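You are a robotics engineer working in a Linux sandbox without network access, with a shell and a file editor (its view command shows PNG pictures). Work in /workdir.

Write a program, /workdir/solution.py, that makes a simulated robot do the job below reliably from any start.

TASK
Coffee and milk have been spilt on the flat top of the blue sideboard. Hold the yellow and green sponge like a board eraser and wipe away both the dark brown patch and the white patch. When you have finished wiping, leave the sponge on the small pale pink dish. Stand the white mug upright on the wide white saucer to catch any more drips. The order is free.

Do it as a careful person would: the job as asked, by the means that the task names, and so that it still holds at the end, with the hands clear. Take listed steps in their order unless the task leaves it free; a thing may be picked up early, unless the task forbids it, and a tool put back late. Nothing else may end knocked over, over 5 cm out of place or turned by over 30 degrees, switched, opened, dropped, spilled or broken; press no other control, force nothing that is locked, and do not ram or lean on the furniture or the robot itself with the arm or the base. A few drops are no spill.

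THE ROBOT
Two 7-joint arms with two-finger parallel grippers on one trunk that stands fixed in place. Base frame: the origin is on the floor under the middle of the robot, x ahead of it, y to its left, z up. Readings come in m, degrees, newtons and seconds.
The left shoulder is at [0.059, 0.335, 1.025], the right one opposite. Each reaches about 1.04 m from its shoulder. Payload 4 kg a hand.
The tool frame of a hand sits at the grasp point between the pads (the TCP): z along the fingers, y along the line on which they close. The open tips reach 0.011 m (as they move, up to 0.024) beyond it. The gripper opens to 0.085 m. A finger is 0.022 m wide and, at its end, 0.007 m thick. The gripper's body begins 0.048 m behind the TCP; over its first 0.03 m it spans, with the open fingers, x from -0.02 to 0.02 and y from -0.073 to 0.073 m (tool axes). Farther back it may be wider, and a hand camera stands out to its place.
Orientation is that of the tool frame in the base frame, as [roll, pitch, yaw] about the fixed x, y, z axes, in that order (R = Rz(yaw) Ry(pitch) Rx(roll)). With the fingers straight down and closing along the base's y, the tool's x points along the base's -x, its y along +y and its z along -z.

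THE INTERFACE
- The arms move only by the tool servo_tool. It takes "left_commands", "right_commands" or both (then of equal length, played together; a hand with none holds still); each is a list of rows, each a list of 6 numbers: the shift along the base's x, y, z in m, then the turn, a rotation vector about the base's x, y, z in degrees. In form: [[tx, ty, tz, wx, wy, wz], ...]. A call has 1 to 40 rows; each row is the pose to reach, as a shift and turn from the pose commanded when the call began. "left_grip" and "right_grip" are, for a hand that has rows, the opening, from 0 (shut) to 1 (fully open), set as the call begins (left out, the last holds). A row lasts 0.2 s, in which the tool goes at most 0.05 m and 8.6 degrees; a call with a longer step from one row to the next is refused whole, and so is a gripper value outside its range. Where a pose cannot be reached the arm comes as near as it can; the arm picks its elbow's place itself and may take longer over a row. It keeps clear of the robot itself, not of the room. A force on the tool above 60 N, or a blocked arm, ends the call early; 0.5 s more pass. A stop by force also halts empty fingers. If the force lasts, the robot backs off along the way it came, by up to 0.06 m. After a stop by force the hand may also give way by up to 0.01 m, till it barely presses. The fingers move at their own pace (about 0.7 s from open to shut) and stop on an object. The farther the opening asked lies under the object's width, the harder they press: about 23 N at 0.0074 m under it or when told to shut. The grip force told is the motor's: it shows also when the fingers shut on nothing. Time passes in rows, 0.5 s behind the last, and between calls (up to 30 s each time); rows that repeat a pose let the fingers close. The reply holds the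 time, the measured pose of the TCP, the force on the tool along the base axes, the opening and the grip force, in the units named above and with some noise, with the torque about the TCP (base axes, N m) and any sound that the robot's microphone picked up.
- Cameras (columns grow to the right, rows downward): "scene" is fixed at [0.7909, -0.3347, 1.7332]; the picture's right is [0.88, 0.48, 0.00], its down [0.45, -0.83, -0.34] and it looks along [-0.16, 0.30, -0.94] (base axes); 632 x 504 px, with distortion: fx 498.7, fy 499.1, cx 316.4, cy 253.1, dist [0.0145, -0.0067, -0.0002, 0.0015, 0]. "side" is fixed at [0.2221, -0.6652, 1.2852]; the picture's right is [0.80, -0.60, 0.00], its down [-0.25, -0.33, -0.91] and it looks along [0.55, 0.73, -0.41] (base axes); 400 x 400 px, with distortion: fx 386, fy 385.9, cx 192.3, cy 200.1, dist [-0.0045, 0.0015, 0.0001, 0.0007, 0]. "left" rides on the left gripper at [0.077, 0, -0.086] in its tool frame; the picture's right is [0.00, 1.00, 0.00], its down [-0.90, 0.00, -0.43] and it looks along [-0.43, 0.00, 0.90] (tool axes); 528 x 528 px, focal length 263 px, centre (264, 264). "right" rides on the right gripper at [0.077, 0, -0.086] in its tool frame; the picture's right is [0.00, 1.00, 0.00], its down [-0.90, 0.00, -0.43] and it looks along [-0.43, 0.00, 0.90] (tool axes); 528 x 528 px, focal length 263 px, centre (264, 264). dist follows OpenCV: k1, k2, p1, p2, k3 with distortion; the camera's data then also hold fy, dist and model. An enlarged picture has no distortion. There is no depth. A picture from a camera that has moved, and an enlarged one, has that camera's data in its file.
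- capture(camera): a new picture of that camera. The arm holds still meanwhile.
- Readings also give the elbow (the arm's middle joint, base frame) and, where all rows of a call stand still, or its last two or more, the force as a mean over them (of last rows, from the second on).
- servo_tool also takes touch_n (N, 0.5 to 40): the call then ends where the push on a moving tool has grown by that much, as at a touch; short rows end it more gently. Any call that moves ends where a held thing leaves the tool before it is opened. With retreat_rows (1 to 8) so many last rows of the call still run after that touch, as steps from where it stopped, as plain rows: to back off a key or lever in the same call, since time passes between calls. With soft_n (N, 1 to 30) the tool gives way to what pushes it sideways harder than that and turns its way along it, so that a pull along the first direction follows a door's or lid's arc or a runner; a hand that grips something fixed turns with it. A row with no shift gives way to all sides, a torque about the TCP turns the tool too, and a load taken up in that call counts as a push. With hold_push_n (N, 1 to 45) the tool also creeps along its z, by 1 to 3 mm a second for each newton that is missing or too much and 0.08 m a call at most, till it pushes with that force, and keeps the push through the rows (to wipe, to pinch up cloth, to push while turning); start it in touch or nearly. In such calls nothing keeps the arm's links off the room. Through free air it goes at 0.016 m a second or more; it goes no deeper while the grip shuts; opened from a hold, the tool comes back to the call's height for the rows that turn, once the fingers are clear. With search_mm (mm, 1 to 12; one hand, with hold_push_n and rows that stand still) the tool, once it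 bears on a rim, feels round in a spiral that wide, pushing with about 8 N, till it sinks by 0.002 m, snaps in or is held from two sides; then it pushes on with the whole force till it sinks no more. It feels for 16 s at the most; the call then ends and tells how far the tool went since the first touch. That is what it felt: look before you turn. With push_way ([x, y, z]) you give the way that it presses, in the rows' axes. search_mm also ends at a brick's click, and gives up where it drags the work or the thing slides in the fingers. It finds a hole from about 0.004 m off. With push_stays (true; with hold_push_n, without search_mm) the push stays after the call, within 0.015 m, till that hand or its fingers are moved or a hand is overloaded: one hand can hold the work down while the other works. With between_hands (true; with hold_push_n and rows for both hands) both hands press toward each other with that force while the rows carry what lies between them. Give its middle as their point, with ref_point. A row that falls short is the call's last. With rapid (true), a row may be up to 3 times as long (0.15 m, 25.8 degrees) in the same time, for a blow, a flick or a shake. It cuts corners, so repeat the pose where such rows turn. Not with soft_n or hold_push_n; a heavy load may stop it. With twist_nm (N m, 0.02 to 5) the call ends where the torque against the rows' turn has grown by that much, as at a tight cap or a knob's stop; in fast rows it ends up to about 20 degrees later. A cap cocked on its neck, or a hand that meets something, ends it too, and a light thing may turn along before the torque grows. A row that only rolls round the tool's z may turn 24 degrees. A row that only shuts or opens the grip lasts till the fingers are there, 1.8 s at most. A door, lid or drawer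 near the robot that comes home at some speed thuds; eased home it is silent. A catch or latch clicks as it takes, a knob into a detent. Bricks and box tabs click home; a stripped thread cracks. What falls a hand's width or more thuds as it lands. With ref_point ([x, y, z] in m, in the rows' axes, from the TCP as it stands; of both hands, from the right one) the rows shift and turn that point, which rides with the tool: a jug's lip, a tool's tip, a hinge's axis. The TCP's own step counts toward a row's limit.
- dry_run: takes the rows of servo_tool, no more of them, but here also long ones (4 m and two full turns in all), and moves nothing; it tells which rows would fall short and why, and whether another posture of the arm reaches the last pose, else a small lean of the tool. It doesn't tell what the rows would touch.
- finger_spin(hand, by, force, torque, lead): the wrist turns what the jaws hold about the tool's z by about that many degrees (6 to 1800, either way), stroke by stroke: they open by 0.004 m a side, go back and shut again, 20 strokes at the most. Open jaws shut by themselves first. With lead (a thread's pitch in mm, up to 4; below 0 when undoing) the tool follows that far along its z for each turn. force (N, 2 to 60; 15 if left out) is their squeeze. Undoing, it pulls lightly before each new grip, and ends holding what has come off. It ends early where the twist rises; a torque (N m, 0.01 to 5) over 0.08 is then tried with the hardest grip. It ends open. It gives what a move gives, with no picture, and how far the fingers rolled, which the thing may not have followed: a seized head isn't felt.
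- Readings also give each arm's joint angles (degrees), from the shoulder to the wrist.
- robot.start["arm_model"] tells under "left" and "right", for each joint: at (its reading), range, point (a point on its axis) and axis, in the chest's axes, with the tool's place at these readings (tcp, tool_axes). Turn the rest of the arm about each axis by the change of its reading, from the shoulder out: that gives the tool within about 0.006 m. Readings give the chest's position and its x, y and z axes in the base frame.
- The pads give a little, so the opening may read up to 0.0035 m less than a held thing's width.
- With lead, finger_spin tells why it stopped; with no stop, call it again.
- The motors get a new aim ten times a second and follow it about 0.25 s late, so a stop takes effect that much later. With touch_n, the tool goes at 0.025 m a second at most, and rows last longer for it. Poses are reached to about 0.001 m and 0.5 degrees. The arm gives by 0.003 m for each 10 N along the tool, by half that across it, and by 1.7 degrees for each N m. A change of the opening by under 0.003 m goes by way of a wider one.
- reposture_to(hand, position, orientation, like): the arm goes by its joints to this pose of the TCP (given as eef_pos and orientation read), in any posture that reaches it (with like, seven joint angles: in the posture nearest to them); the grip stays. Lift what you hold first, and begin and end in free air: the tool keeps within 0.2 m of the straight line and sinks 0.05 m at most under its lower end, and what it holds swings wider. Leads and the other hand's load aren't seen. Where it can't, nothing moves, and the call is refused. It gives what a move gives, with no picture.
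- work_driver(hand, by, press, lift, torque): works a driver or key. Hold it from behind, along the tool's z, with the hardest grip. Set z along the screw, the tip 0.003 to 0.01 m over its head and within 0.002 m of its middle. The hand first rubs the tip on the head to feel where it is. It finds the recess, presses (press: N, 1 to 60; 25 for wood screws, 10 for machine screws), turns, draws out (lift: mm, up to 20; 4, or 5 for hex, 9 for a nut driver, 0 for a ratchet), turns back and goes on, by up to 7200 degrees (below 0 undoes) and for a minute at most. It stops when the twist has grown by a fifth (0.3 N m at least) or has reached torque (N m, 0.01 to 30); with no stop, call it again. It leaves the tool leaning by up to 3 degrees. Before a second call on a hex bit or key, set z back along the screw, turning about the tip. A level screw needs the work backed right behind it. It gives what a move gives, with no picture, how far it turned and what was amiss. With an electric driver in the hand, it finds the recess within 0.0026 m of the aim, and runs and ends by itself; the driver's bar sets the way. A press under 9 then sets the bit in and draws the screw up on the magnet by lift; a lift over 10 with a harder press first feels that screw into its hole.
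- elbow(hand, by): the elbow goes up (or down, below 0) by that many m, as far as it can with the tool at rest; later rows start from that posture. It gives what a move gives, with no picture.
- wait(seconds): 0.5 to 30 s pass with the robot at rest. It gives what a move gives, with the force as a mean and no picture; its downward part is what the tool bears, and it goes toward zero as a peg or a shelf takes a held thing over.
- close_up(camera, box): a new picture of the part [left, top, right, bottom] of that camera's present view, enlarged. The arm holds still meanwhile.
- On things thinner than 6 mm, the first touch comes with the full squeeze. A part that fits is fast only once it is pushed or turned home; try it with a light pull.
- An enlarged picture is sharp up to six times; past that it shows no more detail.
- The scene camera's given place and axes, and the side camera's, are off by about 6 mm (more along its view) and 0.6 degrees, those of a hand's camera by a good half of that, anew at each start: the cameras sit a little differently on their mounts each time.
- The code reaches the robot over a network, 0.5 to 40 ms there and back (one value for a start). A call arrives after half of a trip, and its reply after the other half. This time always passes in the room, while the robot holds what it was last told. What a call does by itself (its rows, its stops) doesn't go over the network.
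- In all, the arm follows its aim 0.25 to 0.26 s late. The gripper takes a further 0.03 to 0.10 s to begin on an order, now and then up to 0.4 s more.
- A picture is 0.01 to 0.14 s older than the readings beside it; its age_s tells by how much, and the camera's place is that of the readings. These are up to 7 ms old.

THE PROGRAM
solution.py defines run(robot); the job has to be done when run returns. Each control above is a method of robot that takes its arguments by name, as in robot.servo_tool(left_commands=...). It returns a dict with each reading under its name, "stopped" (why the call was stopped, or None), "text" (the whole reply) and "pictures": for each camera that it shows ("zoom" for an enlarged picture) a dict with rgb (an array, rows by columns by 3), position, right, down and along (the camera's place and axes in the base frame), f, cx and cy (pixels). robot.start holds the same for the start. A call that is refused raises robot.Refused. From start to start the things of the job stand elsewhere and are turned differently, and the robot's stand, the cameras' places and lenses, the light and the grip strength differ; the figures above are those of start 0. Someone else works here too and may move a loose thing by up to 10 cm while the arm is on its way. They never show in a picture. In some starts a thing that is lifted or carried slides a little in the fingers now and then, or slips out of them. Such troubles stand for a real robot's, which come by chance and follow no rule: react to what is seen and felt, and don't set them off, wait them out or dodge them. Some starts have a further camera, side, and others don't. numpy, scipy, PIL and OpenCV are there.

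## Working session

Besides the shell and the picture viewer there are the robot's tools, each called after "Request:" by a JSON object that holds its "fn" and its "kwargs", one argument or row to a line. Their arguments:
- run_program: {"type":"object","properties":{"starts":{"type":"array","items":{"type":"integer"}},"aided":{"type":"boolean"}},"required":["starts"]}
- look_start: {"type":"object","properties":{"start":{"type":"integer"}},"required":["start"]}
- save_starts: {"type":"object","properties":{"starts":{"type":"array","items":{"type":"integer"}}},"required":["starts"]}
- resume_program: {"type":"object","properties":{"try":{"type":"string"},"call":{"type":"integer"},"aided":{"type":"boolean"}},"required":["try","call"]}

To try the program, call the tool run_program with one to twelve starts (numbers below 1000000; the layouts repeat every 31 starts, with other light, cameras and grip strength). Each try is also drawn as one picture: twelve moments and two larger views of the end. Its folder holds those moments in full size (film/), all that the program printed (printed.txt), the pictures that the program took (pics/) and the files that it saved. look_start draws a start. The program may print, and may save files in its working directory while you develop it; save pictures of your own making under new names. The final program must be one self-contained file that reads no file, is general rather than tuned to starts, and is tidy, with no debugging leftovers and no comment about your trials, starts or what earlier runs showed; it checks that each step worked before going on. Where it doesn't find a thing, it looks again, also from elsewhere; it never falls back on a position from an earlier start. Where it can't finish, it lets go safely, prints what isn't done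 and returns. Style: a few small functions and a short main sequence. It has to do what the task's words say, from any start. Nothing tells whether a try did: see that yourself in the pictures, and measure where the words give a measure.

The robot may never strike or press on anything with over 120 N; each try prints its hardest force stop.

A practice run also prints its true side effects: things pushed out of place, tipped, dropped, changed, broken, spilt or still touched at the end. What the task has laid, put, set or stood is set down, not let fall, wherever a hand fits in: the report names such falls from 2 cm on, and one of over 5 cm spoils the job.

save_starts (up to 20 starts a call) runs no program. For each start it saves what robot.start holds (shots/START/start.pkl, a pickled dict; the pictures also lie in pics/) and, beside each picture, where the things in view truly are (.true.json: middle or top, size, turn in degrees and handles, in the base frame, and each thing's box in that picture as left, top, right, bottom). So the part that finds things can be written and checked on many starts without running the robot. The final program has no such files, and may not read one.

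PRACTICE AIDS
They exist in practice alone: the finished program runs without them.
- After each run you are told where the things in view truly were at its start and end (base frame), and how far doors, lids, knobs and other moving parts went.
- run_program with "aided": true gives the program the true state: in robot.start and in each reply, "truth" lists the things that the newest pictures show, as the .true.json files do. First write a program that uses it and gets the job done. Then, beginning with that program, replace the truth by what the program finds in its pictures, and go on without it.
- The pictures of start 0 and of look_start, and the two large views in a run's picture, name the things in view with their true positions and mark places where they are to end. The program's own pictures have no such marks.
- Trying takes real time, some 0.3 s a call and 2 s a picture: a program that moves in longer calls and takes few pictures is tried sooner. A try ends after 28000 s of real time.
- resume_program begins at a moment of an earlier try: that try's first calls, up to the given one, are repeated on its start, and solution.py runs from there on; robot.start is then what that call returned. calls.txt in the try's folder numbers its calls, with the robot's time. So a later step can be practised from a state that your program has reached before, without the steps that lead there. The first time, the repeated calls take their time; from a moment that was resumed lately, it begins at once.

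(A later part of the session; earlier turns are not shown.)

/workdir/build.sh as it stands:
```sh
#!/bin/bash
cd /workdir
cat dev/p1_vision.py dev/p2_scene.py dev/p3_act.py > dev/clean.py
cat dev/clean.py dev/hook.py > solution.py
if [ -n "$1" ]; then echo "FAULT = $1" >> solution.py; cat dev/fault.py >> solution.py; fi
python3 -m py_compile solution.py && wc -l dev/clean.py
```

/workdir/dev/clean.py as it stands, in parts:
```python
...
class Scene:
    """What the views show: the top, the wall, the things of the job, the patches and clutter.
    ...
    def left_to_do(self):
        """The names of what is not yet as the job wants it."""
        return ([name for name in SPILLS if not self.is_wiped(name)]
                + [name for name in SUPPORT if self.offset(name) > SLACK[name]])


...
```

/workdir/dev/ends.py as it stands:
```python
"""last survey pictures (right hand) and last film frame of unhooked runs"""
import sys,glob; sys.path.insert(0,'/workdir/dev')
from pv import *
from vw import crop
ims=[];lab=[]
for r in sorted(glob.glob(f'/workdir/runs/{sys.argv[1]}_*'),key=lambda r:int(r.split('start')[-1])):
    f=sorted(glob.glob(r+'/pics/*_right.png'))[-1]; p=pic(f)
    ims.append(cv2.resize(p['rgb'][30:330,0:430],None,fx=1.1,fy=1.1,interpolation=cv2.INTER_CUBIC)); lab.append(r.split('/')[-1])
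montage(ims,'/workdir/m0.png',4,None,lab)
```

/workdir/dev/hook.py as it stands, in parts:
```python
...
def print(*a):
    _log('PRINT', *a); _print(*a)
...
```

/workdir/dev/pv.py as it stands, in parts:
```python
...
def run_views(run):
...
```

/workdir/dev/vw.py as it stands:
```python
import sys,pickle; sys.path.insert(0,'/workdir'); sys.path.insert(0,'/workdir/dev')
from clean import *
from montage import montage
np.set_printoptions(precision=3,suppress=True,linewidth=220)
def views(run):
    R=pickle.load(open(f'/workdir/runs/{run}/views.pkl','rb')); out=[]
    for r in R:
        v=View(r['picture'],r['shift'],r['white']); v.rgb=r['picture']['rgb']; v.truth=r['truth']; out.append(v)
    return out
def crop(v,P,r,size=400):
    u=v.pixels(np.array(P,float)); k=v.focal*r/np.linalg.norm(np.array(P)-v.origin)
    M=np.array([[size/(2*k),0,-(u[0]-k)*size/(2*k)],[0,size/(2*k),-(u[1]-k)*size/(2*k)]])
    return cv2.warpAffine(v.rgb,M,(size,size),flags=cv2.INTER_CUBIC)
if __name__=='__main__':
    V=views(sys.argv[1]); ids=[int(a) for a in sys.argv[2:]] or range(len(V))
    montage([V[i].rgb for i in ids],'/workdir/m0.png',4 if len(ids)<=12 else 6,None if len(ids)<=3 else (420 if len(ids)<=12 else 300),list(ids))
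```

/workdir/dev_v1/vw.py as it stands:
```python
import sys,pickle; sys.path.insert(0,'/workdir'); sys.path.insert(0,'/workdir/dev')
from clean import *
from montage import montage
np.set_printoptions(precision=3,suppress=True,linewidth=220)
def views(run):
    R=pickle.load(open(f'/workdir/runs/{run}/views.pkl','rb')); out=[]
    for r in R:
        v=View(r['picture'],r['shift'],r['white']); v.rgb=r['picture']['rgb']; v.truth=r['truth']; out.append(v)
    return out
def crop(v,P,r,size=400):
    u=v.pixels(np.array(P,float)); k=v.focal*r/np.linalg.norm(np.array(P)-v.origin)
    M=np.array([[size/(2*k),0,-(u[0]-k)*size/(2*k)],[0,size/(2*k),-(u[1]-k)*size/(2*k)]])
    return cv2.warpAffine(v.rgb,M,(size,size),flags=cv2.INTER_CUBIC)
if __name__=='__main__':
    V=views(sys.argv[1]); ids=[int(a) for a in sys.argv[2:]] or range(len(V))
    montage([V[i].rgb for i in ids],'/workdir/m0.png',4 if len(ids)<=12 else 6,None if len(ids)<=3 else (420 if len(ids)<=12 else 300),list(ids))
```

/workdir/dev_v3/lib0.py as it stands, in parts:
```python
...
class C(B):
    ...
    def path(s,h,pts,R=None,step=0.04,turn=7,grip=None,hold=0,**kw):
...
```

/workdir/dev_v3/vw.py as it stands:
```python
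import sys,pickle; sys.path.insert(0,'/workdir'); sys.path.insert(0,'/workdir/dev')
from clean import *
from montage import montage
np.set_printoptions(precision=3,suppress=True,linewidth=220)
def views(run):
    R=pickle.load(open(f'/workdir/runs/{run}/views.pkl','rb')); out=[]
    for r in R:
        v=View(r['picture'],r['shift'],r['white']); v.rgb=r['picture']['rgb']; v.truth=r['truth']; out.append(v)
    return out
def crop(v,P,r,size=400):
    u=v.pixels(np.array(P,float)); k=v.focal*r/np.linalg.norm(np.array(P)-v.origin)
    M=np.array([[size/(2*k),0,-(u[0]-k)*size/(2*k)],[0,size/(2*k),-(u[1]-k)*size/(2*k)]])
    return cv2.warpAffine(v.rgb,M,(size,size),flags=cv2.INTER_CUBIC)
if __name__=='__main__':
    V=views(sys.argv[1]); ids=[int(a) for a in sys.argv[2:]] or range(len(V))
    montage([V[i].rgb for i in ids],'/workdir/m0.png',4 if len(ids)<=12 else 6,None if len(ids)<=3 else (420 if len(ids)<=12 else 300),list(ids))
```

```bash
cd /workdir && python3 dev/ends.py 034 && cp m0.png m1.png && cat > dev/trace.py <<'EOF'
"""what each survey of an unhooked run saw"""
import sys; sys.path.insert(0,'/workdir/dev')
from pv import *
for run in sys.argv[1:]:
    V,cams=run_views(run); S=None; print(run)
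    for a,b in zip(V,V[1:]):
        if a.name[-1]=='l' and b.name[-1]=='r' and abs(a.origin[2]-1.28)<0.006 and abs(a.origin[1]-0.22)<0.012 and abs(b.origin[1]+0.22)<0.012:
            S=Scene([a,b],S); print('  ',a.name,{k:np.round(p[[0,1,3,4,5]],3).tolist() for k,p in S.things.items()},S.left_to_do())
EOF
python3 dev/trace.py 034_start6223 034_start6217
```

```text
034_start6223
   007l {'sponge': [0.672, -0.341, 9.474, -0.0, -0.0], 'saucer': [0.87, -0.029, 37.706, 0.0, 0.0], 'mug': [0.885, 0.226, 300.0, 0.0, 0.0], 'dish': [0.861, -0.35, -27.635, 0.0, 0.0]} ['coffee', 'milk', 'mug', 'sponge']
   022l {'saucer': [0.87, -0.029, 37.776, 0.0, 0.0], 'dish': [0.861, -0.351, -27.679, 0.0, 0.0], 'sponge': [0.672, -0.34, 9.318, -0.0, -0.0], 'mug': [0.827, 0.176, 297.0, 0.0, 0.0]} ['coffee', 'milk', 'mug', 'sponge']
   052l {'saucer': [0.869, -0.028, -44.869, 0.0, 0.0], 'dish': [0.861, -0.35, -27.277, 0.0, 0.0], 'sponge': [0.671, -0.34, 9.593, -0.0, -0.0], 'mug': [0.869, -0.028, 315.0, 0.0, 0.0]} ['coffee', 'milk', 'sponge']
   098l {'saucer': [0.87, -0.029, -44.619, 0.0, 0.0], 'dish': [0.861, -0.35, -27.277, 0.0, 0.0], 'sponge': [0.859, -0.346, -8.386, -0.0, -0.0], 'mug': [0.87, -0.027, 312.0, 0.0, 0.0]} []
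034_start6217
   007l {'sponge': [0.777, -0.452, -96.788, -0.0, -0.0], 'saucer': [0.92, -0.116, 18.612, 0.0, 0.0], 'mug': [0.923, 0.124, 147.0, 0.0, 0.0], 'dish': [0.746, -0.258, -17.329, 0.0, 0.0]} ['coffee', 'milk', 'mug', 'sponge']
   018l {'saucer': [0.92, -0.116, 18.638, 0.0, 0.0], 'dish': [0.746, -0.258, -17.47, 0.0, 0.0], 'sponge': [0.777, -0.453, 83.155, -0.0, -0.0], 'mug': [0.899, 0.042, 150.0, 0.0, 0.0]} ['coffee', 'milk', 'mug', 'sponge']
   047l {'saucer': [0.92, -0.116, 18.795, 0.0, 0.0], 'dish': [0.748, -0.258, -16.116, 0.0, 0.0], 'sponge': [0.777, -0.452, 82.826, -0.0, -0.0], 'mug': [0.918, -0.114, 147.0, 0.0, 0.0]} ['coffee', 'milk', 'sponge']
   097l {'saucer': [0.919, -0.117, 18.445, 0.0, 0.0], 'dish': [0.748, -0.258, -16.116, 0.0, 0.0], 'sponge': [0.748, -0.256, -11.364, -0.0, -0.0], 'mug': [0.918, -0.114, 147.0, 0.0, 0.0]} []
```

View /workdir/m1.png

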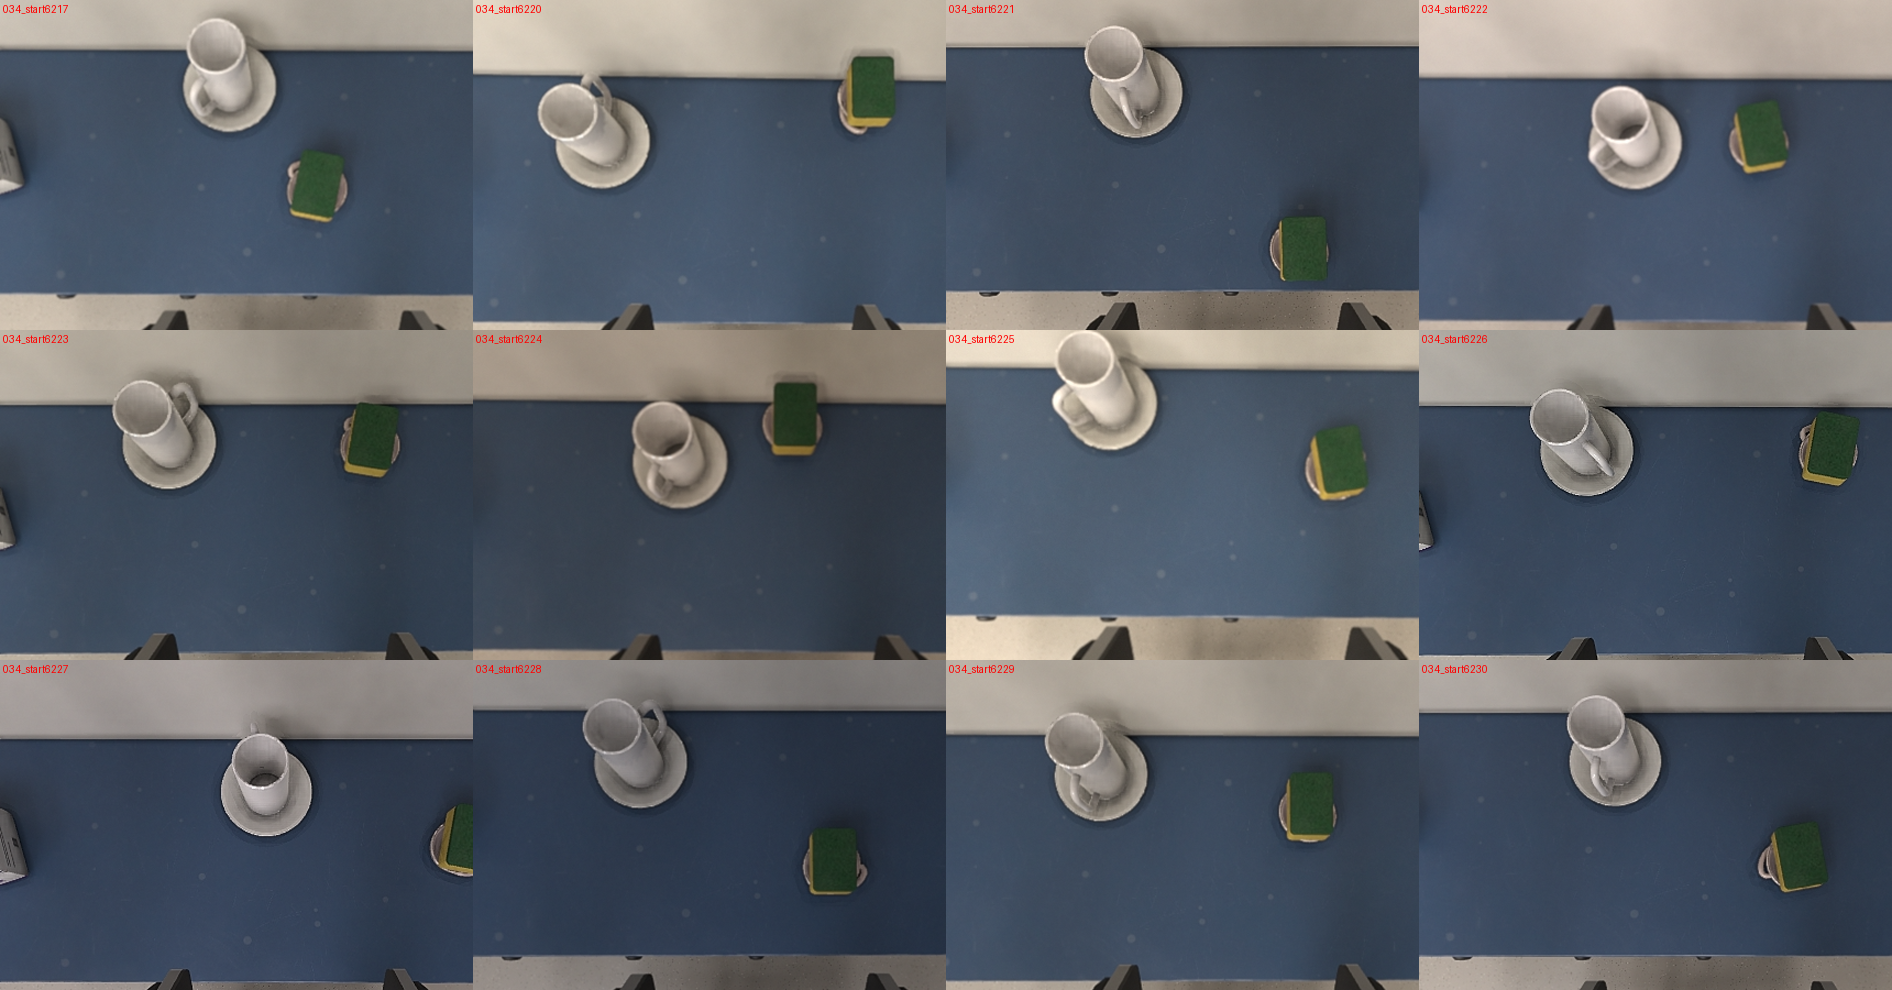

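Request:
{"fn": "run_program", "kwargs": {
  "starts": [6200,6201,6202,6203,6204,6205,6206,6207,6208,6209]
}}

```text
start 6200: the program ran to its end; ended at 182 s after 65 calls; force stops 0; side effects: none; picture: runs/035_start6200/film.png
truly, at the start (base frame, m): sponge middle [0.684, -0.175, 0.816]; shell dish middle [0.831, -0.313, 0.814], turned 166.0 degrees; white mug middle [0.842, 0.133, 0.849], turned 102.0 degrees; saucer middle [0.851, -0.111, 0.81], turned 156.0 degrees
truly, at the end (base frame, m): sponge middle [0.84, -0.314, 0.842]; shell dish middle [0.831, -0.313, 0.814], turned 166.0 degrees; white mug middle [0.861, -0.093, 0.855], turned 62.0 degrees; saucer middle [0.851, -0.111, 0.81], turned 156.0 degrees; tissue box middle [0.729, 0.401, 0.836], turned -72.0 degrees
truly, parts that move: top wrapping sideboard drawer slides from 0 (shut) to 308 (open) mm: 0 at the start, 0 to 0 on the way, 0 at the end; middle wrapping sideboard drawer slides from 0 (shut) to 308 (open) mm: 0 at the start, 0 to 0 on the way, 0 at the end
Done.

start 6201: the program ran to its end; ended at 176 s after 66 calls; force stops 0; side effects: none; picture: runs/035_start6201/film.png
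truly, at the start (base frame, m): sponge middle [0.652, -0.166, 0.816]; shell dish middle [0.654, -0.341, 0.814], turned 163.0 degrees; white mug middle [0.883, 0.169, 0.849], turned 137.0 degrees; saucer middle [0.83, -0.065, 0.81], turned 113.0 degrees; tissue box middle [0.729, 0.402, 0.836], turned -72.0 degrees; top wrapping sideboard drawer middle [0.674, 0.05, 0.63], slid to 0.0 (shut 0.0, open 0.308)
truly, at the end (base frame, m): sponge middle [0.657, -0.344, 0.842]; shell dish middle [0.654, -0.341, 0.814], turned 163.0 degrees; white mug middle [0.818, -0.051, 0.855], turned 131.0 degrees; saucer middle [0.83, -0.065, 0.81], turned 113.0 degrees; tissue box middle [0.729, 0.402, 0.836], turned -72.0 degrees
truly, parts that move: top wrapping sideboard drawer slides from 0 (shut) to 308 (open) mm: 0 at the start, 0 to 0 on the way, 0 at the end; middle wrapping sideboard drawer slides from 0 (shut) to 308 (open) mm: 0 at the start, 0 to 0 on the way, 0 at the end
Done.

start 6202: the program ran to its end; ended at 195 s after 84 calls; force stops 0; side effects: none; picture: runs/035_start6202/film.png
truly, at the start (base frame, m): sponge middle [0.654, -0.171, 0.816]; shell dish middle [0.658, -0.302, 0.814], turned 31.0 degrees; white mug middle [0.885, 0.322, 0.849], turned -84.0 degrees; saucer middle [0.83, 0.073, 0.81], turned -8.0 degrees
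truly, at the end (base frame, m): sponge middle [0.654, -0.305, 0.842]; shell dish middle [0.658, -0.302, 0.814], turned 31.0 degrees; white mug middle [0.845, 0.057, 0.855], turned -62.0 degrees; saucer middle [0.83, 0.073, 0.81], turned -8.0 degrees; tissue box middle [0.729, 0.401, 0.836], turned -72.0 degrees
Setback: the mug is not seen where it was
Done.

start 6203: the program ran to its end; ended at 172 s after 65 calls; force stops 0; side effects: none; picture: runs/035_start6203/film.png
truly, at the start (base frame, m): sponge middle [0.662, -0.221, 0.816]; shell dish middle [0.82, -0.238, 0.814], turned 36.0 degrees; white mug middle [0.831, 0.079, 0.849], turned -7.0 degrees; saucer middle [0.865, -0.066, 0.81], turned 173.0 degrees; tissue box middle [0.729, 0.351, 0.836], turned -72.0 degrees
truly, at the end (base frame, m): sponge middle [0.816, -0.242, 0.842]; shell dish middle [0.82, -0.238, 0.814], turned 36.0 degrees; white mug middle [0.884, -0.072, 0.855], turned -27.0 degrees; saucer middle [0.865, -0.066, 0.81], turned 173.0 degrees; tissue box middle [0.729, 0.351, 0.836], turned -72.0 degrees
Done.

start 6204: the program ran to its end; ended at 177 s after 64 calls; force stops 0; side effects: none; picture: runs/035_start6204/film.png
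truly, at the start (base frame, m): sponge middle [0.568, -0.045, 0.816]; shell dish middle [0.773, -0.274, 0.814], turned 173.0 degrees; white mug middle [0.887, 0.142, 0.849], turned 165.0 degrees; saucer middle [0.846, -0.059, 0.81], turned -109.0 degrees; tissue box middle [0.729, 0.402, 0.836], turned -72.0 degrees
truly, at the end (base frame, m): sponge middle [0.781, -0.274, 0.842]; shell dish middle [0.773, -0.274, 0.814], turned 173.0 degrees; white mug middle [0.833, -0.048, 0.855], turned 142.0 degrees; saucer middle [0.846, -0.059, 0.81], turned -109.0 degrees; tissue box middle [0.729, 0.402, 0.836], turned -72.0 degrees
truly, parts that move: top wrapping sideboard drawer slides from 0 (shut) to 308 (open) mm: 0 at the start, 0 to 0 on the way, 0 at the end; middle wrapping sideboard drawer slides from 0 (shut) to 308 (open) mm: 0 at the start, 0 to 0 on the way, 0 at the end
Done.

start 6205: the program ran to its end; ended at 170 s after 66 calls; force stops 0; side effects: none; picture: runs/035_start6205/film.png
truly, at the start (base frame, m): sponge middle [0.665, -0.257, 0.816]; shell dish middle [0.853, -0.124, 0.814], turned 162.0 degrees; white mug middle [0.838, 0.247, 0.849], turned 32.0 degrees; saucer middle [0.835, 0.075, 0.81], turned 89.0 degrees
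truly, at the end (base frame, m): sponge middle [0.865, -0.125, 0.842]; shell dish middle [0.853, -0.124, 0.814], turned 162.0 degrees; white mug middle [0.855, 0.078, 0.855], turned 3.0 degrees; saucer middle [0.835, 0.075, 0.81], turned 89.0 degrees; tissue box middle [0.729, 0.452, 0.836], turned -72.0 degrees
Done.

start 6206: the program ran to its end; ended at 179 s after 63 calls; force stops 0; side effects: none; picture: runs/035_start6206/film.png
truly, at the start (base frame, m): sponge middle [0.752, -0.225, 0.816]; shell dish middle [0.823, -0.424, 0.814], turned -59.0 degrees; white mug middle [0.84, 0.16, 0.849], turned 109.0 degrees; saucer middle [0.924, -0.159, 0.81], turned -161.0 degrees
truly, at the end (base frame, m): sponge middle [0.822, -0.415, 0.842]; shell dish middle [0.823, -0.424, 0.814], turned -59.0 degrees; white mug middle [0.936, -0.144, 0.855], turned 59.0 degrees; saucer middle [0.924, -0.159, 0.81], turned -161.0 degrees; tissue box middle [0.779, 0.401, 0.836], turned -72.0 degrees
truly, parts that move: top wrapping sideboard drawer slides from 0 (shut) to 308 (open) mm: 0 at the start, 0 to 0 on the way, 0 at the end; middle wrapping sideboard drawer slides from 0 (shut) to 308 (open) mm: 0 at the start, 0 to 0 on the way, 0 at the end
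Done.

start 6207: the program ran to its end; ended at 183 s after 66 calls; force stops 0; side effects: none; picture: runs/035_start6207/film.png
truly, at the start (base frame, m): sponge middle [0.69, -0.251, 0.816]; shell dish middle [0.887, -0.227, 0.814], turned 79.0 degrees; white mug middle [0.815, 0.178, 0.849], turned 156.0 degrees; saucer middle [0.87, -0.009, 0.81], turned -37.0 degrees
truly, at the end (base frame, m): sponge middle [0.891, -0.24, 0.842]; shell dish middle [0.887, -0.227, 0.814], turned 79.0 degrees; white mug middle [0.857, -0.001, 0.855], turned 144.0 degrees; saucer middle [0.87, -0.009, 0.81], turned -37.0 degrees; tissue box middle [0.729, 0.451, 0.836], turned -72.0 degrees
Done.

start 6208: the program ran to its end; ended at 192 s after 70 calls; force stops 0; side effects: none; picture: runs/035_start6208/film.png
truly, at the start (base frame, m): sponge middle [0.673, -0.242, 0.816]; shell dish middle [0.842, -0.347, 0.814], turned -113.0 degrees; white mug middle [0.87, 0.209, 0.849], turned -145.0 degrees; saucer middle [0.85, -0.117, 0.81], turned 4.0 degrees; tissue box middle [0.729, 0.451, 0.836], turned -72.0 degrees
truly, at the end (base frame, m): sponge middle [0.849, -0.338, 0.842]; shell dish middle [0.842, -0.347, 0.814], turned -113.0 degrees; white mug middle [0.834, -0.112, 0.855], turned 160.0 degrees; saucer middle [0.85, -0.117, 0.81], turned 4.0 degrees; tissue box middle [0.729, 0.451, 0.836], turned -72.0 degrees
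Done.

start 6209: the program ran to its end; ended at 178 s after 65 calls; force stops 0; side effects: none; picture: runs/035_start6209/film.png
truly, at the start (base frame, m): sponge middle [0.588, -0.314, 0.816]; shell dish middle [0.872, -0.34, 0.814], turned 19.0 degrees; white mug middle [0.904, 0.402, 0.849], turned 106.0 degrees; saucer middle [0.835, 0.142, 0.81], turned -126.0 degrees
truly, at the end (base frame, m): sponge middle [0.865, -0.343, 0.842]; shell dish middle [0.872, -0.34, 0.814], turned 19.0 degrees; white mug middle [0.833, 0.159, 0.855], turned 110.0 degrees; saucer middle [0.835, 0.142, 0.81], turned -126.0 degrees; tissue box middle [0.729, 0.451, 0.836], turned -72.0 degrees
Done.
```

Request:
{"fn": "run_program", "kwargs": {
  "starts": [6210,6211,6212,6213,6214,6215,6216,6218,6219]
}}

```text
start 6210: the program ran to its end; ended at 163 s after 63 calls; force stops 0; side effects: none; picture: runs/036_start6210/film.png
truly, at the start (base frame, m): sponge middle [0.615, -0.25, 0.816]; shell dish middle [0.797, -0.273, 0.814], turned 131.0 degrees; white mug middle [0.872, 0.13, 0.849], turned -87.0 degrees; saucer middle [0.854, -0.053, 0.81], turned 135.0 degrees
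truly, at the end (base frame, m): sponge middle [0.803, -0.281, 0.842]; shell dish middle [0.797, -0.273, 0.814], turned 131.0 degrees; white mug middle [0.86, -0.073, 0.855], turned -73.0 degrees; saucer middle [0.854, -0.053, 0.81], turned 135.0 degrees; tissue box middle [0.729, 0.401, 0.836], turned -72.0 degrees
truly, parts that move: top wrapping sideboard drawer slides from 0 (shut) to 308 (open) mm: 0 at the start, 0 to 0 on the way, 0 at the end; right wrapping sideboard door turns from 0 (shut) to 108 (open) degrees: 0 at the start, 0 to 0 on the way, 0 at the end; middle wrapping sideboard drawer slides from 0 (shut) to 308 (open) mm: 0 at the start, 0 to 0 on the way, 0 at the end
Done.

start 6211: the program ran to its end; ended at 161 s after 65 calls; force stops 0; side effects: none; picture: runs/036_start6211/film.png
truly, at the start (base frame, m): sponge middle [0.85, -0.135, 0.816]; shell dish middle [0.795, -0.315, 0.814], turned 60.0 degrees; white mug middle [0.818, 0.247, 0.849], turned 178.0 degrees; saucer middle [0.893, 0.063, 0.81], turned -40.0 degrees
truly, at the end (base frame, m): sponge middle [0.793, -0.325, 0.842]; shell dish middle [0.795, -0.315, 0.814], turned 60.0 degrees; white mug middle [0.876, 0.067, 0.855], turned 173.0 degrees; saucer middle [0.893, 0.063, 0.81], turned -40.0 degrees
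truly, parts that move: top wrapping sideboard drawer slides from 0 (shut) to 308 (open) mm: 0 at the start, 0 to 0 on the way, 0 at the end
Done.

start 6212: the program ran to its end; ended at 163 s after 63 calls; force stops 0; side effects: none; picture: runs/036_start6212/film.png
truly, at the start (base frame, m): sponge middle [0.694, -0.254, 0.816]; shell dish middle [0.945, -0.166, 0.814], turned -49.0 degrees; white mug middle [0.941, 0.173, 0.849], turned 164.0 degrees; saucer middle [0.918, 0.019, 0.81], turned -172.0 degrees; tissue box middle [0.779, 0.401, 0.836], turned -72.0 degrees
truly, at the end (base frame, m): sponge middle [0.945, -0.16, 0.842]; shell dish middle [0.945, -0.166, 0.814], turned -49.0 degrees; white mug middle [0.904, 0.027, 0.855], turned 154.0 degrees; saucer middle [0.918, 0.019, 0.81], turned -172.0 degrees; tissue box middle [0.779, 0.401, 0.836], turned -72.0 degrees
truly, parts that move: top wrapping sideboard drawer slides from 0 (shut) to 308 (open) mm: 0 at the start, 0 to 0 on the way, 0 at the end; right wrapping sideboard door turns from 0 (shut) to 108 (open) degrees: 0 at the start, 0 to 0 on the way, 0 at the end
Done.

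start 6213: the program ran to its end; ended at 166 s after 66 calls; force stops 0; side effects: none; picture: runs/036_start6213/film.png
truly, at the start (base frame, m): sponge middle [0.72, -0.362, 0.816]; shell dish middle [0.89, -0.302, 0.814], turned 28.0 degrees; white mug middle [0.929, 0.14, 0.849], turned -45.0 degrees; saucer middle [0.92, -0.034, 0.81], turned 4.0 degrees
truly, at the end (base frame, m): sponge middle [0.887, -0.305, 0.842]; shell dish middle [0.89, -0.302, 0.814], turned 28.0 degrees; white mug middle [0.938, -0.047, 0.855], turned -45.0 degrees; saucer middle [0.92, -0.034, 0.81], turned 3.0 degrees; tissue box middle [0.779, 0.402, 0.836], turned -72.0 degrees
truly, parts that move: top wrapping sideboard drawer slides from 0 (shut) to 308 (open) mm: 0 at the start, 0 to 0 on the way, 0 at the end; right wrapping sideboard door turns from 0 (shut) to 108 (open) degrees: 0 at the start, 0 to 0 on the way, 0 at the end; middle wrapping sideboard drawer slides from 0 (shut) to 308 (open) mm: 0 at the start, 0 to 0 on the way, 0 at the end
Done.

start 6214: the program ran to its end; ended at 173 s after 66 calls; force stops 0; side effects: none; picture: runs/036_start6214/film.png
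truly, at the start (base frame, m): sponge middle [0.653, -0.474, 0.816]; shell dish middle [0.657, -0.27, 0.814], turned -30.0 degrees; white mug middle [0.818, 0.088, 0.849], turned -154.0 degrees; saucer middle [0.849, -0.114, 0.81], turned -77.0 degrees
truly, at the end (base frame, m): sponge middle [0.65, -0.268, 0.842]; shell dish middle [0.657, -0.27, 0.814], turned -30.0 degrees; white mug middle [0.832, -0.12, 0.855], turned -164.0 degrees; saucer middle [0.849, -0.114, 0.81], turned -77.0 degrees; tissue box middle [0.729, 0.351, 0.836], turned -72.0 degrees
truly, parts that move: top wrapping sideboard drawer slides from 0 (shut) to 308 (open) mm: 0 at the start, 0 to 0 on the way, 0 at the end; right wrapping sideboard door turns from 0 (shut) to 108 (open) degrees: 0 at the start, 0 to 0 on the way, 0 at the end; middle wrapping sideboard drawer slides from 0 (shut) to 308 (open) mm: 0 at the start, 0 to 0 on the way, 0 at the end
Done.

start 6215: the program ran to its end; ended at 291 s after 144 calls; force stops 0; side effects: none; picture: runs/036_start6215/film.png
truly, at the start (base frame, m): sponge middle [0.575, -0.158, 0.816]; shell dish middle [0.745, -0.439, 0.814], turned -155.0 degrees; white mug middle [0.889, 0.216, 0.849], turned 76.0 degrees; saucer middle [0.838, -0.057, 0.81], turned -82.0 degrees
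truly, at the end (base frame, m): sponge middle [0.751, -0.438, 0.842]; shell dish middle [0.745, -0.439, 0.814], turned -155.0 degrees; white mug middle [0.86, -0.052, 0.855], turned 16.0 degrees; saucer middle [0.838, -0.057, 0.81], turned -79.0 degrees; tissue box middle [0.729, 0.401, 0.836], turned -72.0 degrees
Setback: the mug does not hang free in the fingers
Setback: the mug does not hang free in the fingers
Done.

start 6216: the program ran to its end; ended at 167 s after 70 calls; force stops 0; side effects: none; picture: runs/036_start6216/film.png
truly, at the start (base frame, m): sponge middle [0.574, -0.165, 0.816]; shell dish middle [0.717, -0.34, 0.814], turned 56.0 degrees; white mug middle [0.884, 0.172, 0.849], turned -15.0 degrees; saucer middle [0.832, -0.009, 0.81], turned 30.0 degrees
truly, at the end (base frame, m): sponge middle [0.712, -0.343, 0.842]; shell dish middle [0.717, -0.34, 0.814], turned 56.0 degrees; white mug middle [0.851, -0.011, 0.855], turned -19.0 degrees; saucer middle [0.832, -0.009, 0.81], turned 29.0 degrees; tissue box middle [0.729, 0.402, 0.836], turned -72.0 degrees
truly, parts that move: top wrapping sideboard drawer slides from 0 (shut) to 308 (open) mm: 0 at the start, 0 to 0 on the way, 0 at the end
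Done.

start 6218: the program ran to its end; ended at 170 s after 67 calls; force stops 0; side effects: none; picture: runs/036_start6218/film.png
truly, at the start (base frame, m): sponge middle [0.65, -0.326, 0.816]; shell dish middle [0.842, -0.251, 0.814], turned 32.0 degrees; white mug middle [0.849, 0.111, 0.849], turned -11.0 degrees; saucer middle [0.83, -0.03, 0.81], turned 180.0 degrees
truly, at the end (base frame, m): sponge middle [0.832, -0.255, 0.842]; shell dish middle [0.842, -0.251, 0.814], turned 32.0 degrees; white mug middle [0.847, -0.04, 0.855], turned -26.0 degrees; saucer middle [0.83, -0.03, 0.81], turned 180.0 degrees; tissue box middle [0.729, 0.401, 0.836], turned -72.0 degrees
Done.

start 6219: the program ran to its end; ended at 171 s after 67 calls; force stops 0; side effects: none; picture: runs/036_start6219/film.png
truly, at the start (base frame, m): sponge middle [0.598, -0.187, 0.816]; shell dish middle [0.785, -0.242, 0.814], turned -3.0 degrees; white mug middle [0.901, 0.353, 0.849], turned 116.0 degrees; saucer middle [0.85, 0.084, 0.81], turned -167.0 degrees
truly, at the end (base frame, m): sponge middle [0.776, -0.243, 0.842]; shell dish middle [0.785, -0.242, 0.814], turned -3.0 degrees; white mug middle [0.845, 0.099, 0.855], turned 110.0 degrees; saucer middle [0.85, 0.084, 0.81], turned -167.0 degrees; tissue box middle [0.729, 0.401, 0.836], turned -72.0 degrees
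truly, parts that move: top wrapping sideboard drawer slides from 0 (shut) to 308 (open) mm: 0 at the start, 0 to 0 on the way, 0 at the end; middle wrapping sideboard drawer slides from 0 (shut) to 308 (open) mm: 0 at the start, 0 to 0 on the way, 0 at the end
Done.
```

```bash
cd /workdir && python3 dev/ends.py '03[56]' && python3 -c "
from PIL import Image
i=Image.open('m0.png'); i.resize((int(i.width*0.85),int(i.height*0.85)),Image.LANCZOS).save('m1.png')" && python3 dev/trace.py 035_start6202 036_start6215; grep -c . runs/036_start6215/calls.txt; grep -v -E "servo_tool$|capture$|dry_run$|reposture_to$" runs/03[456]_*/calls.txt | head
```

```text
035_start6202
036_start6215
   007l {'sponge': [0.575, -0.16, 38.951, -0.0, -0.0], 'saucer': [0.84, -0.057, 36.369, 0.0, 0.0], 'mug': [0.885, 0.198, 78.0, 0.0, 0.0], 'dish': [0.752, -0.436, -58.522, 0.0, 0.0]} ['coffee', 'milk', 'mug', 'sponge']
   034l {'saucer': [0.84, -0.057, 35.913, 0.0, 0.0], 'dish': [0.751, -0.436, -58.446, 0.0, 0.0], 'sponge': [0.575, -0.16, 38.537, -0.0, -0.0], 'mug': [0.883, 0.194, 78.0, 0.0, 0.0]} ['coffee', 'milk', 'mug', 'sponge']
   064l {'saucer': [0.84, -0.057, 35.913, 0.0, 0.0], 'dish': [0.751, -0.436, -58.1, 0.0, 0.0], 'sponge': [0.575, -0.159, 39.056, -0.0, -0.0], 'mug': [0.848, 0.006, 45.0, -7.922, 4.963]} ['coffee', 'milk', 'mug', 'sponge']
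   095l {'saucer': [0.839, -0.057, 36.366, 0.0, 0.0], 'dish': [0.751, -0.436, -58.685, 0.0, 0.0], 'sponge': [0.575, -0.159, 39.366, -0.0, -0.0], 'mug': [0.832, -0.052, 18.0, 0.0, 0.0]} ['coffee', 'milk', 'mug', 'sponge']
   175l {'saucer': [0.84, -0.056, 36.633, 0.0, 0.0], 'dish': [0.749, -0.434, -58.492, 0.0, 0.0], 'sponge': [0.749, -0.436, -19.528, -0.0, -0.0], 'mug': [0.842, -0.057, 18.0, 0.0, 0.0]} []
144
```

View /workdir/m1.png

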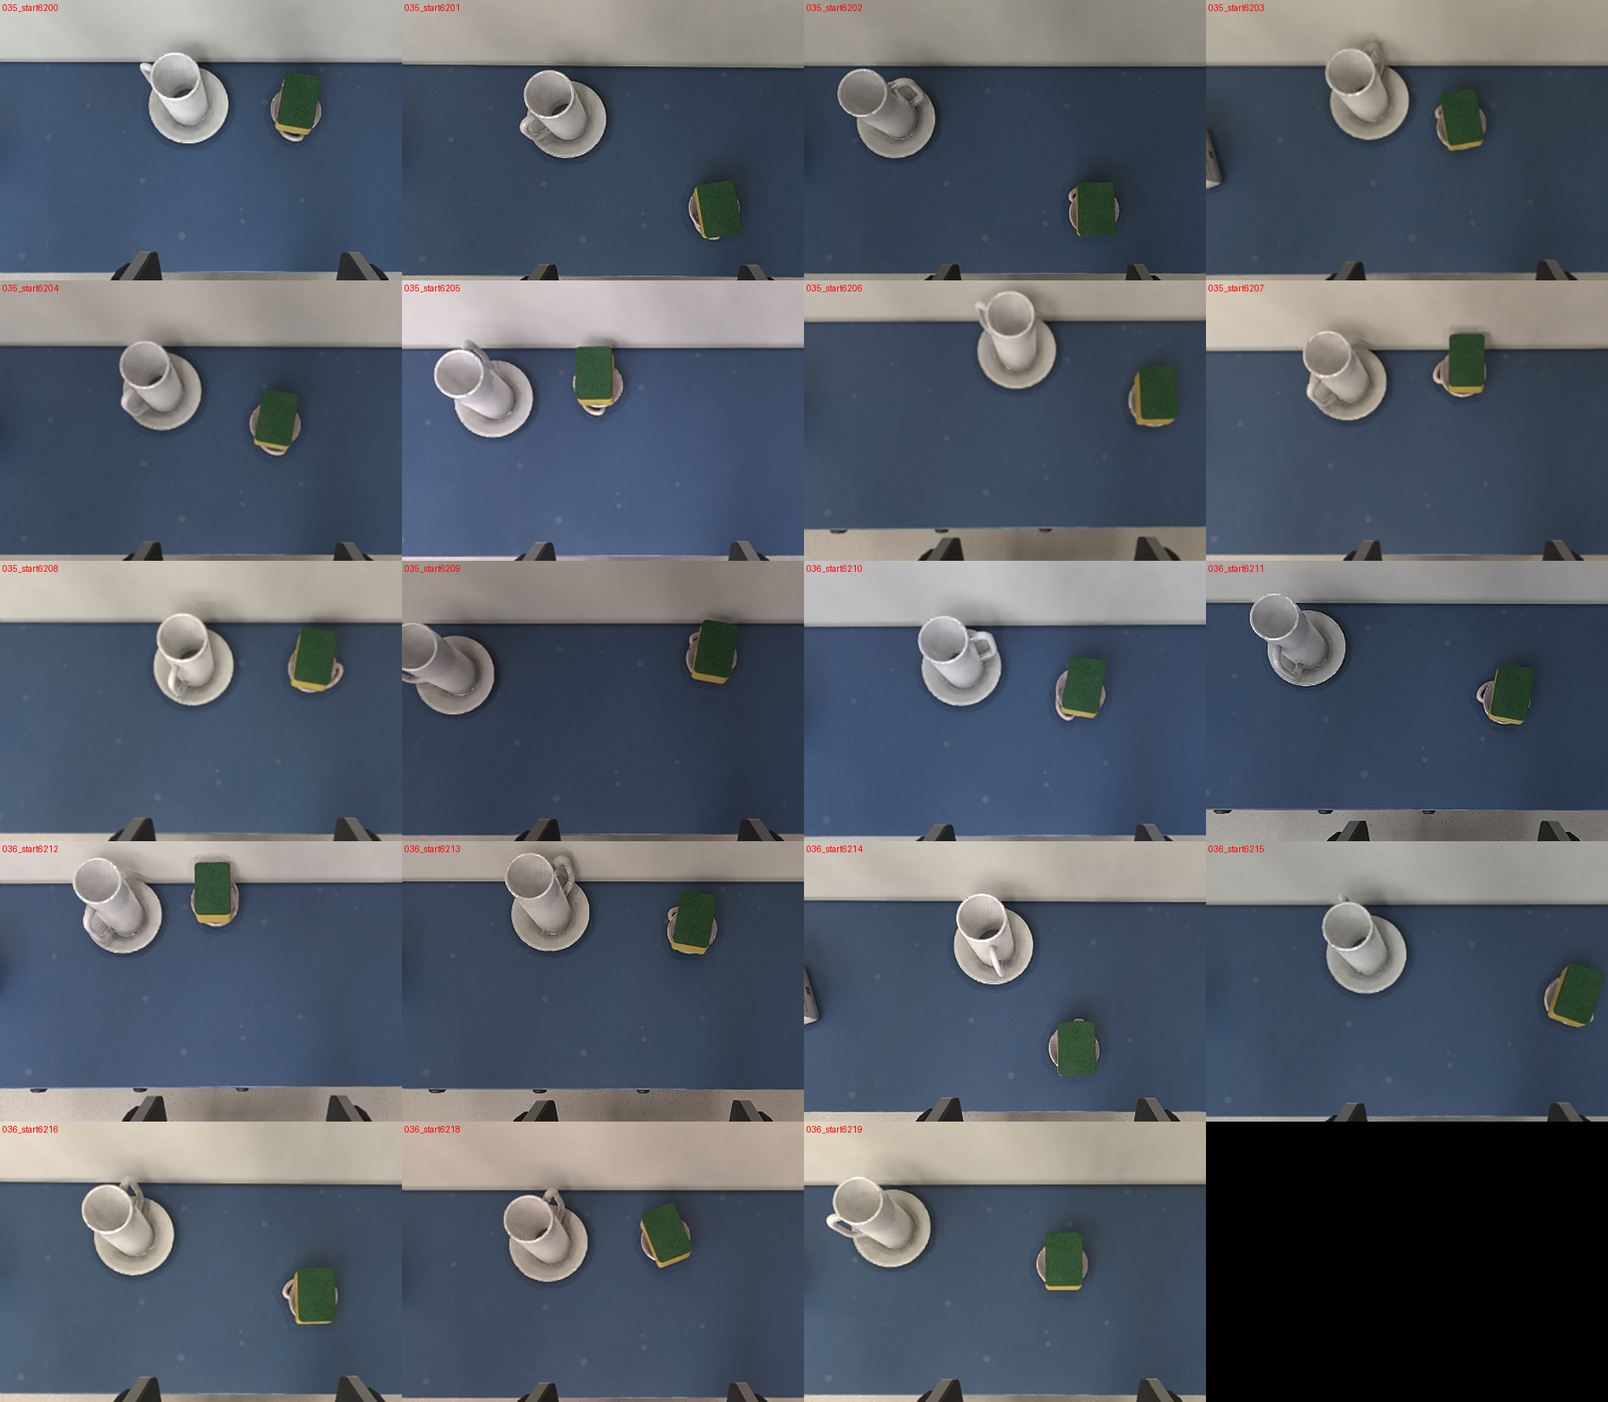

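View /workdir/runs/036_start6215/film.png

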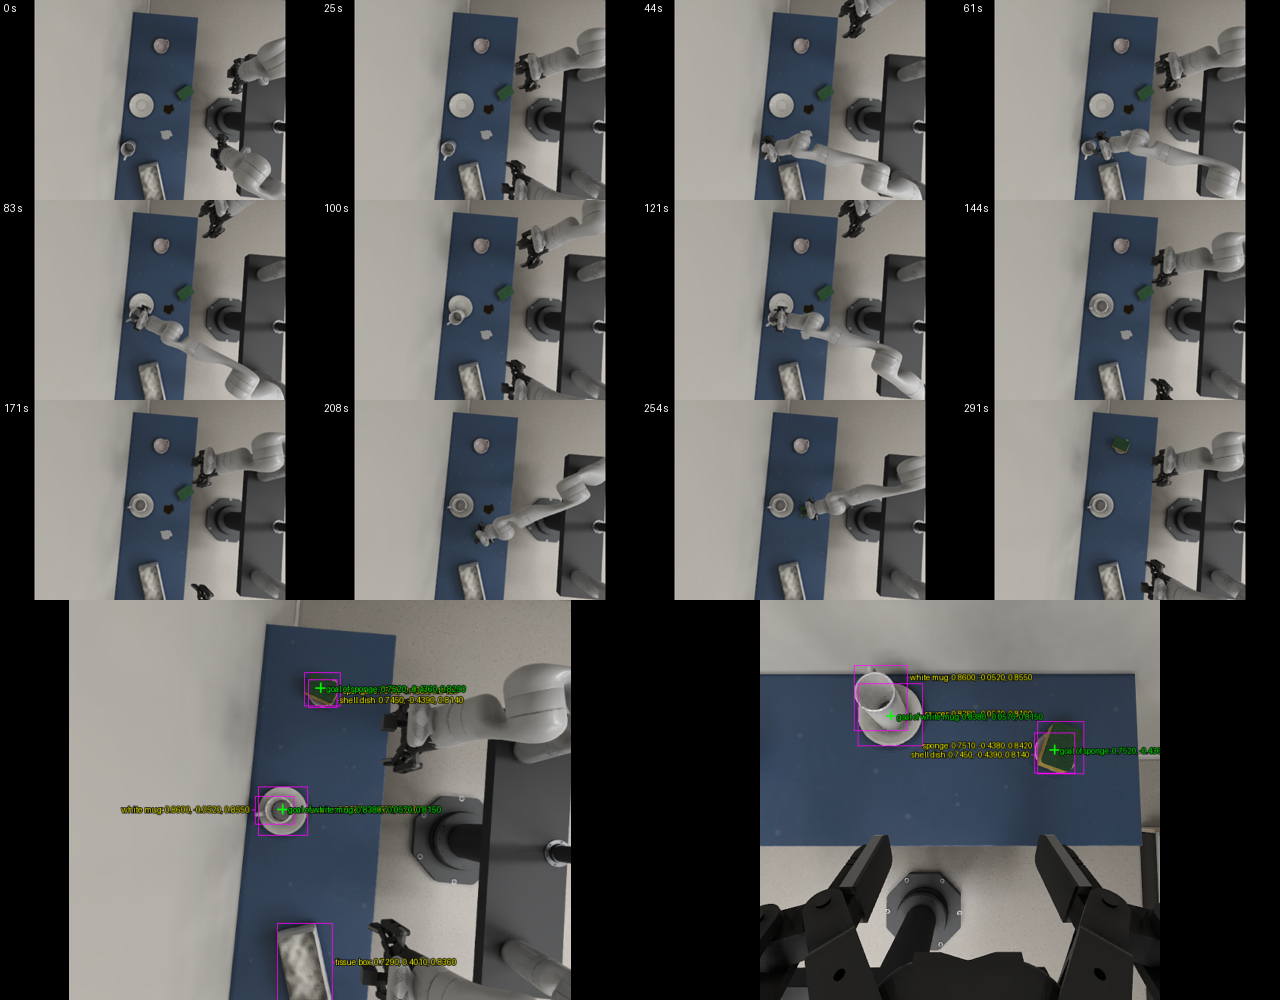

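```bash
cd /workdir && sed -i 's/abs(a.origin\[2\]-1.28)<0.006/abs(a.origin[2]-1.28)<0.012/; s/<0.012 and abs(b.origin\[1\]+0.22)<0.012/<0.02 and abs(b.origin[1]+0.22)<0.02/' dev/trace.py && python3 dev/trace.py 035_start6202 | cut -c1-260; cp solution.py final_3fa857.py; ./build.sh; md5sum dev/clean.py final_3fa857.py
```

```text
035_start6202
   007l {'sponge': [0.656, -0.171, -26.156, -0.0, -0.0], 'saucer': [0.833, 0.075, -35.283, 0.0, 0.0], 'mug': [0.88, 0.342, 276.0, 0.0, 0.0], 'dish': [0.653, -0.305, -68.202, 0.0, 0.0]} ['coffee', 'milk', 'mug', 'sponge']
   022l {'saucer': [0.833, 0.075, -35.693, 0.0, 0.0], 'dish': [0.654, -0.306, -67.355, 0.0, 0.0], 'sponge': [0.656, -0.171, -26.353, -0.0, -0.0], 'mug': [0.863, 0.271, 276.0, 0.0, 0.0]} ['coffee', 'milk', 'mug', 'sponge']
   055l {'saucer': [0.833, 0.075, -35.017, 0.0, 0.0], 'dish': [0.653, -0.306, -67.491, 0.0, 0.0], 'sponge': [0.657, -0.172, -26.273, -0.0, -0.0], 'mug': [0.837, 0.076, 297.0, 0.0, 0.0]} ['coffee', 'milk', 'sponge']
   107l {'saucer': [0.833, 0.075, -34.983, 0.0, 0.0], 'dish': [0.653, -0.306, -67.491, 0.0, 0.0], 'sponge': [0.656, -0.304, 0.58, -0.0, -0.0], 'mug': [0.837, 0.076, 297.0, 0.0, 0.0]} []
813 dev/clean.py
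3fa857f5d48c7c99649fe4a8143f81e1  dev/clean.py
3fa857f5d48c7c99649fe4a8143f81e1  final_3fa857.py
```

Request:
{"fn": "run_program", "kwargs": {
  "starts": [6215],
  "aided": true
}}

```text
start 6215: the program ran to its end; ended at 183 s after 74 calls; force stops 0; side effects: none; picture: runs/037_start6215/film.png
truly, at the start (base frame, m): sponge middle [0.575, -0.158, 0.816]; shell dish middle [0.745, -0.439, 0.814], turned -155.0 degrees; white mug middle [0.889, 0.216, 0.849], turned 76.0 degrees; saucer middle [0.838, -0.057, 0.81], turned -82.0 degrees
truly, at the end (base frame, m): sponge middle [0.754, -0.436, 0.842]; shell dish middle [0.745, -0.439, 0.814], turned -155.0 degrees; white mug middle [0.856, -0.05, 0.855], turned 21.0 degrees; saucer middle [0.838, -0.057, 0.81], turned -82.0 degrees; tissue box middle [0.729, 0.401, 0.836], turned -72.0 degrees
Done.
```

```bash
cd /workdir && cp dev/clean.py solution.py && md5sum solution.py && grep -E "^PRINT|touch_down [0-9]|w 0.0[67]" runs/037_start6215/log.txt | sed -e 's/ q \[[^]]*\]//; s/ T \[[^]]*\]//' | cut -c1-170 | head -32
```

```text
3fa857f5d48c7c99649fe4a8143f81e1  solution.py
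  #17 t 38.4 l 6 {'left_grip': 0.7764705882352941} [0.8878, 0.1968, 0.8732] [-179.9, -40.1, 25.1] F [1.1, 1.2, 1.1] w 0.0751 22.9  
  #19 t 42.2 l 4  [0.8859, 0.1956, 0.9032] [-179.9, -40.0, 25.1] F [0.1, -0.4, -2.4] w 0.0751 23.3  
  #20 t 43.3 l 3  [0.8849, 0.1982, 0.9058] [-179.9, -39.9, 24.6] F [-0.5, -0.5, -3.4] w 0.0751 22.5  
  #21 t 54.6 l 22 {'touch_n': 2} [0.8412, -0.0534, 0.9056] [179.9, -40.0, -30.2] F [-1.0, 0.0, -2.7] w 0.0751 23.4  
  #22 t 55.7 l 3  [0.8413, -0.0533, 0.9059] [179.9, -40.0, -30.2] F [-0.4, -0.2, -2.9] w 0.0751 23.0  
  #23 t 56.9 l 3  [0.84, -0.0577, 0.9063] [179.9, -40.0, -30.2] F [0.0, 0.4, -3.4] w 0.0751 22.9  
  #26 t 60.2 l 7 {'touch_n': 3} [0.8401, -0.0569, 0.8793] [-180.0, -40.0, -30.2] F [0.4, 0.2, -2.7] w 0.0751 23.6 stopped in row 5 (left hand): the force on the tool chan
< touch_down 0.0s 0.0032999999999999696
< touch_down 0.0s 0.006899999999999906
< touch_down 0.0s 0.007099999999999884
< touch_down 0.0s 0.031099999999999905
PRINT Done.
```

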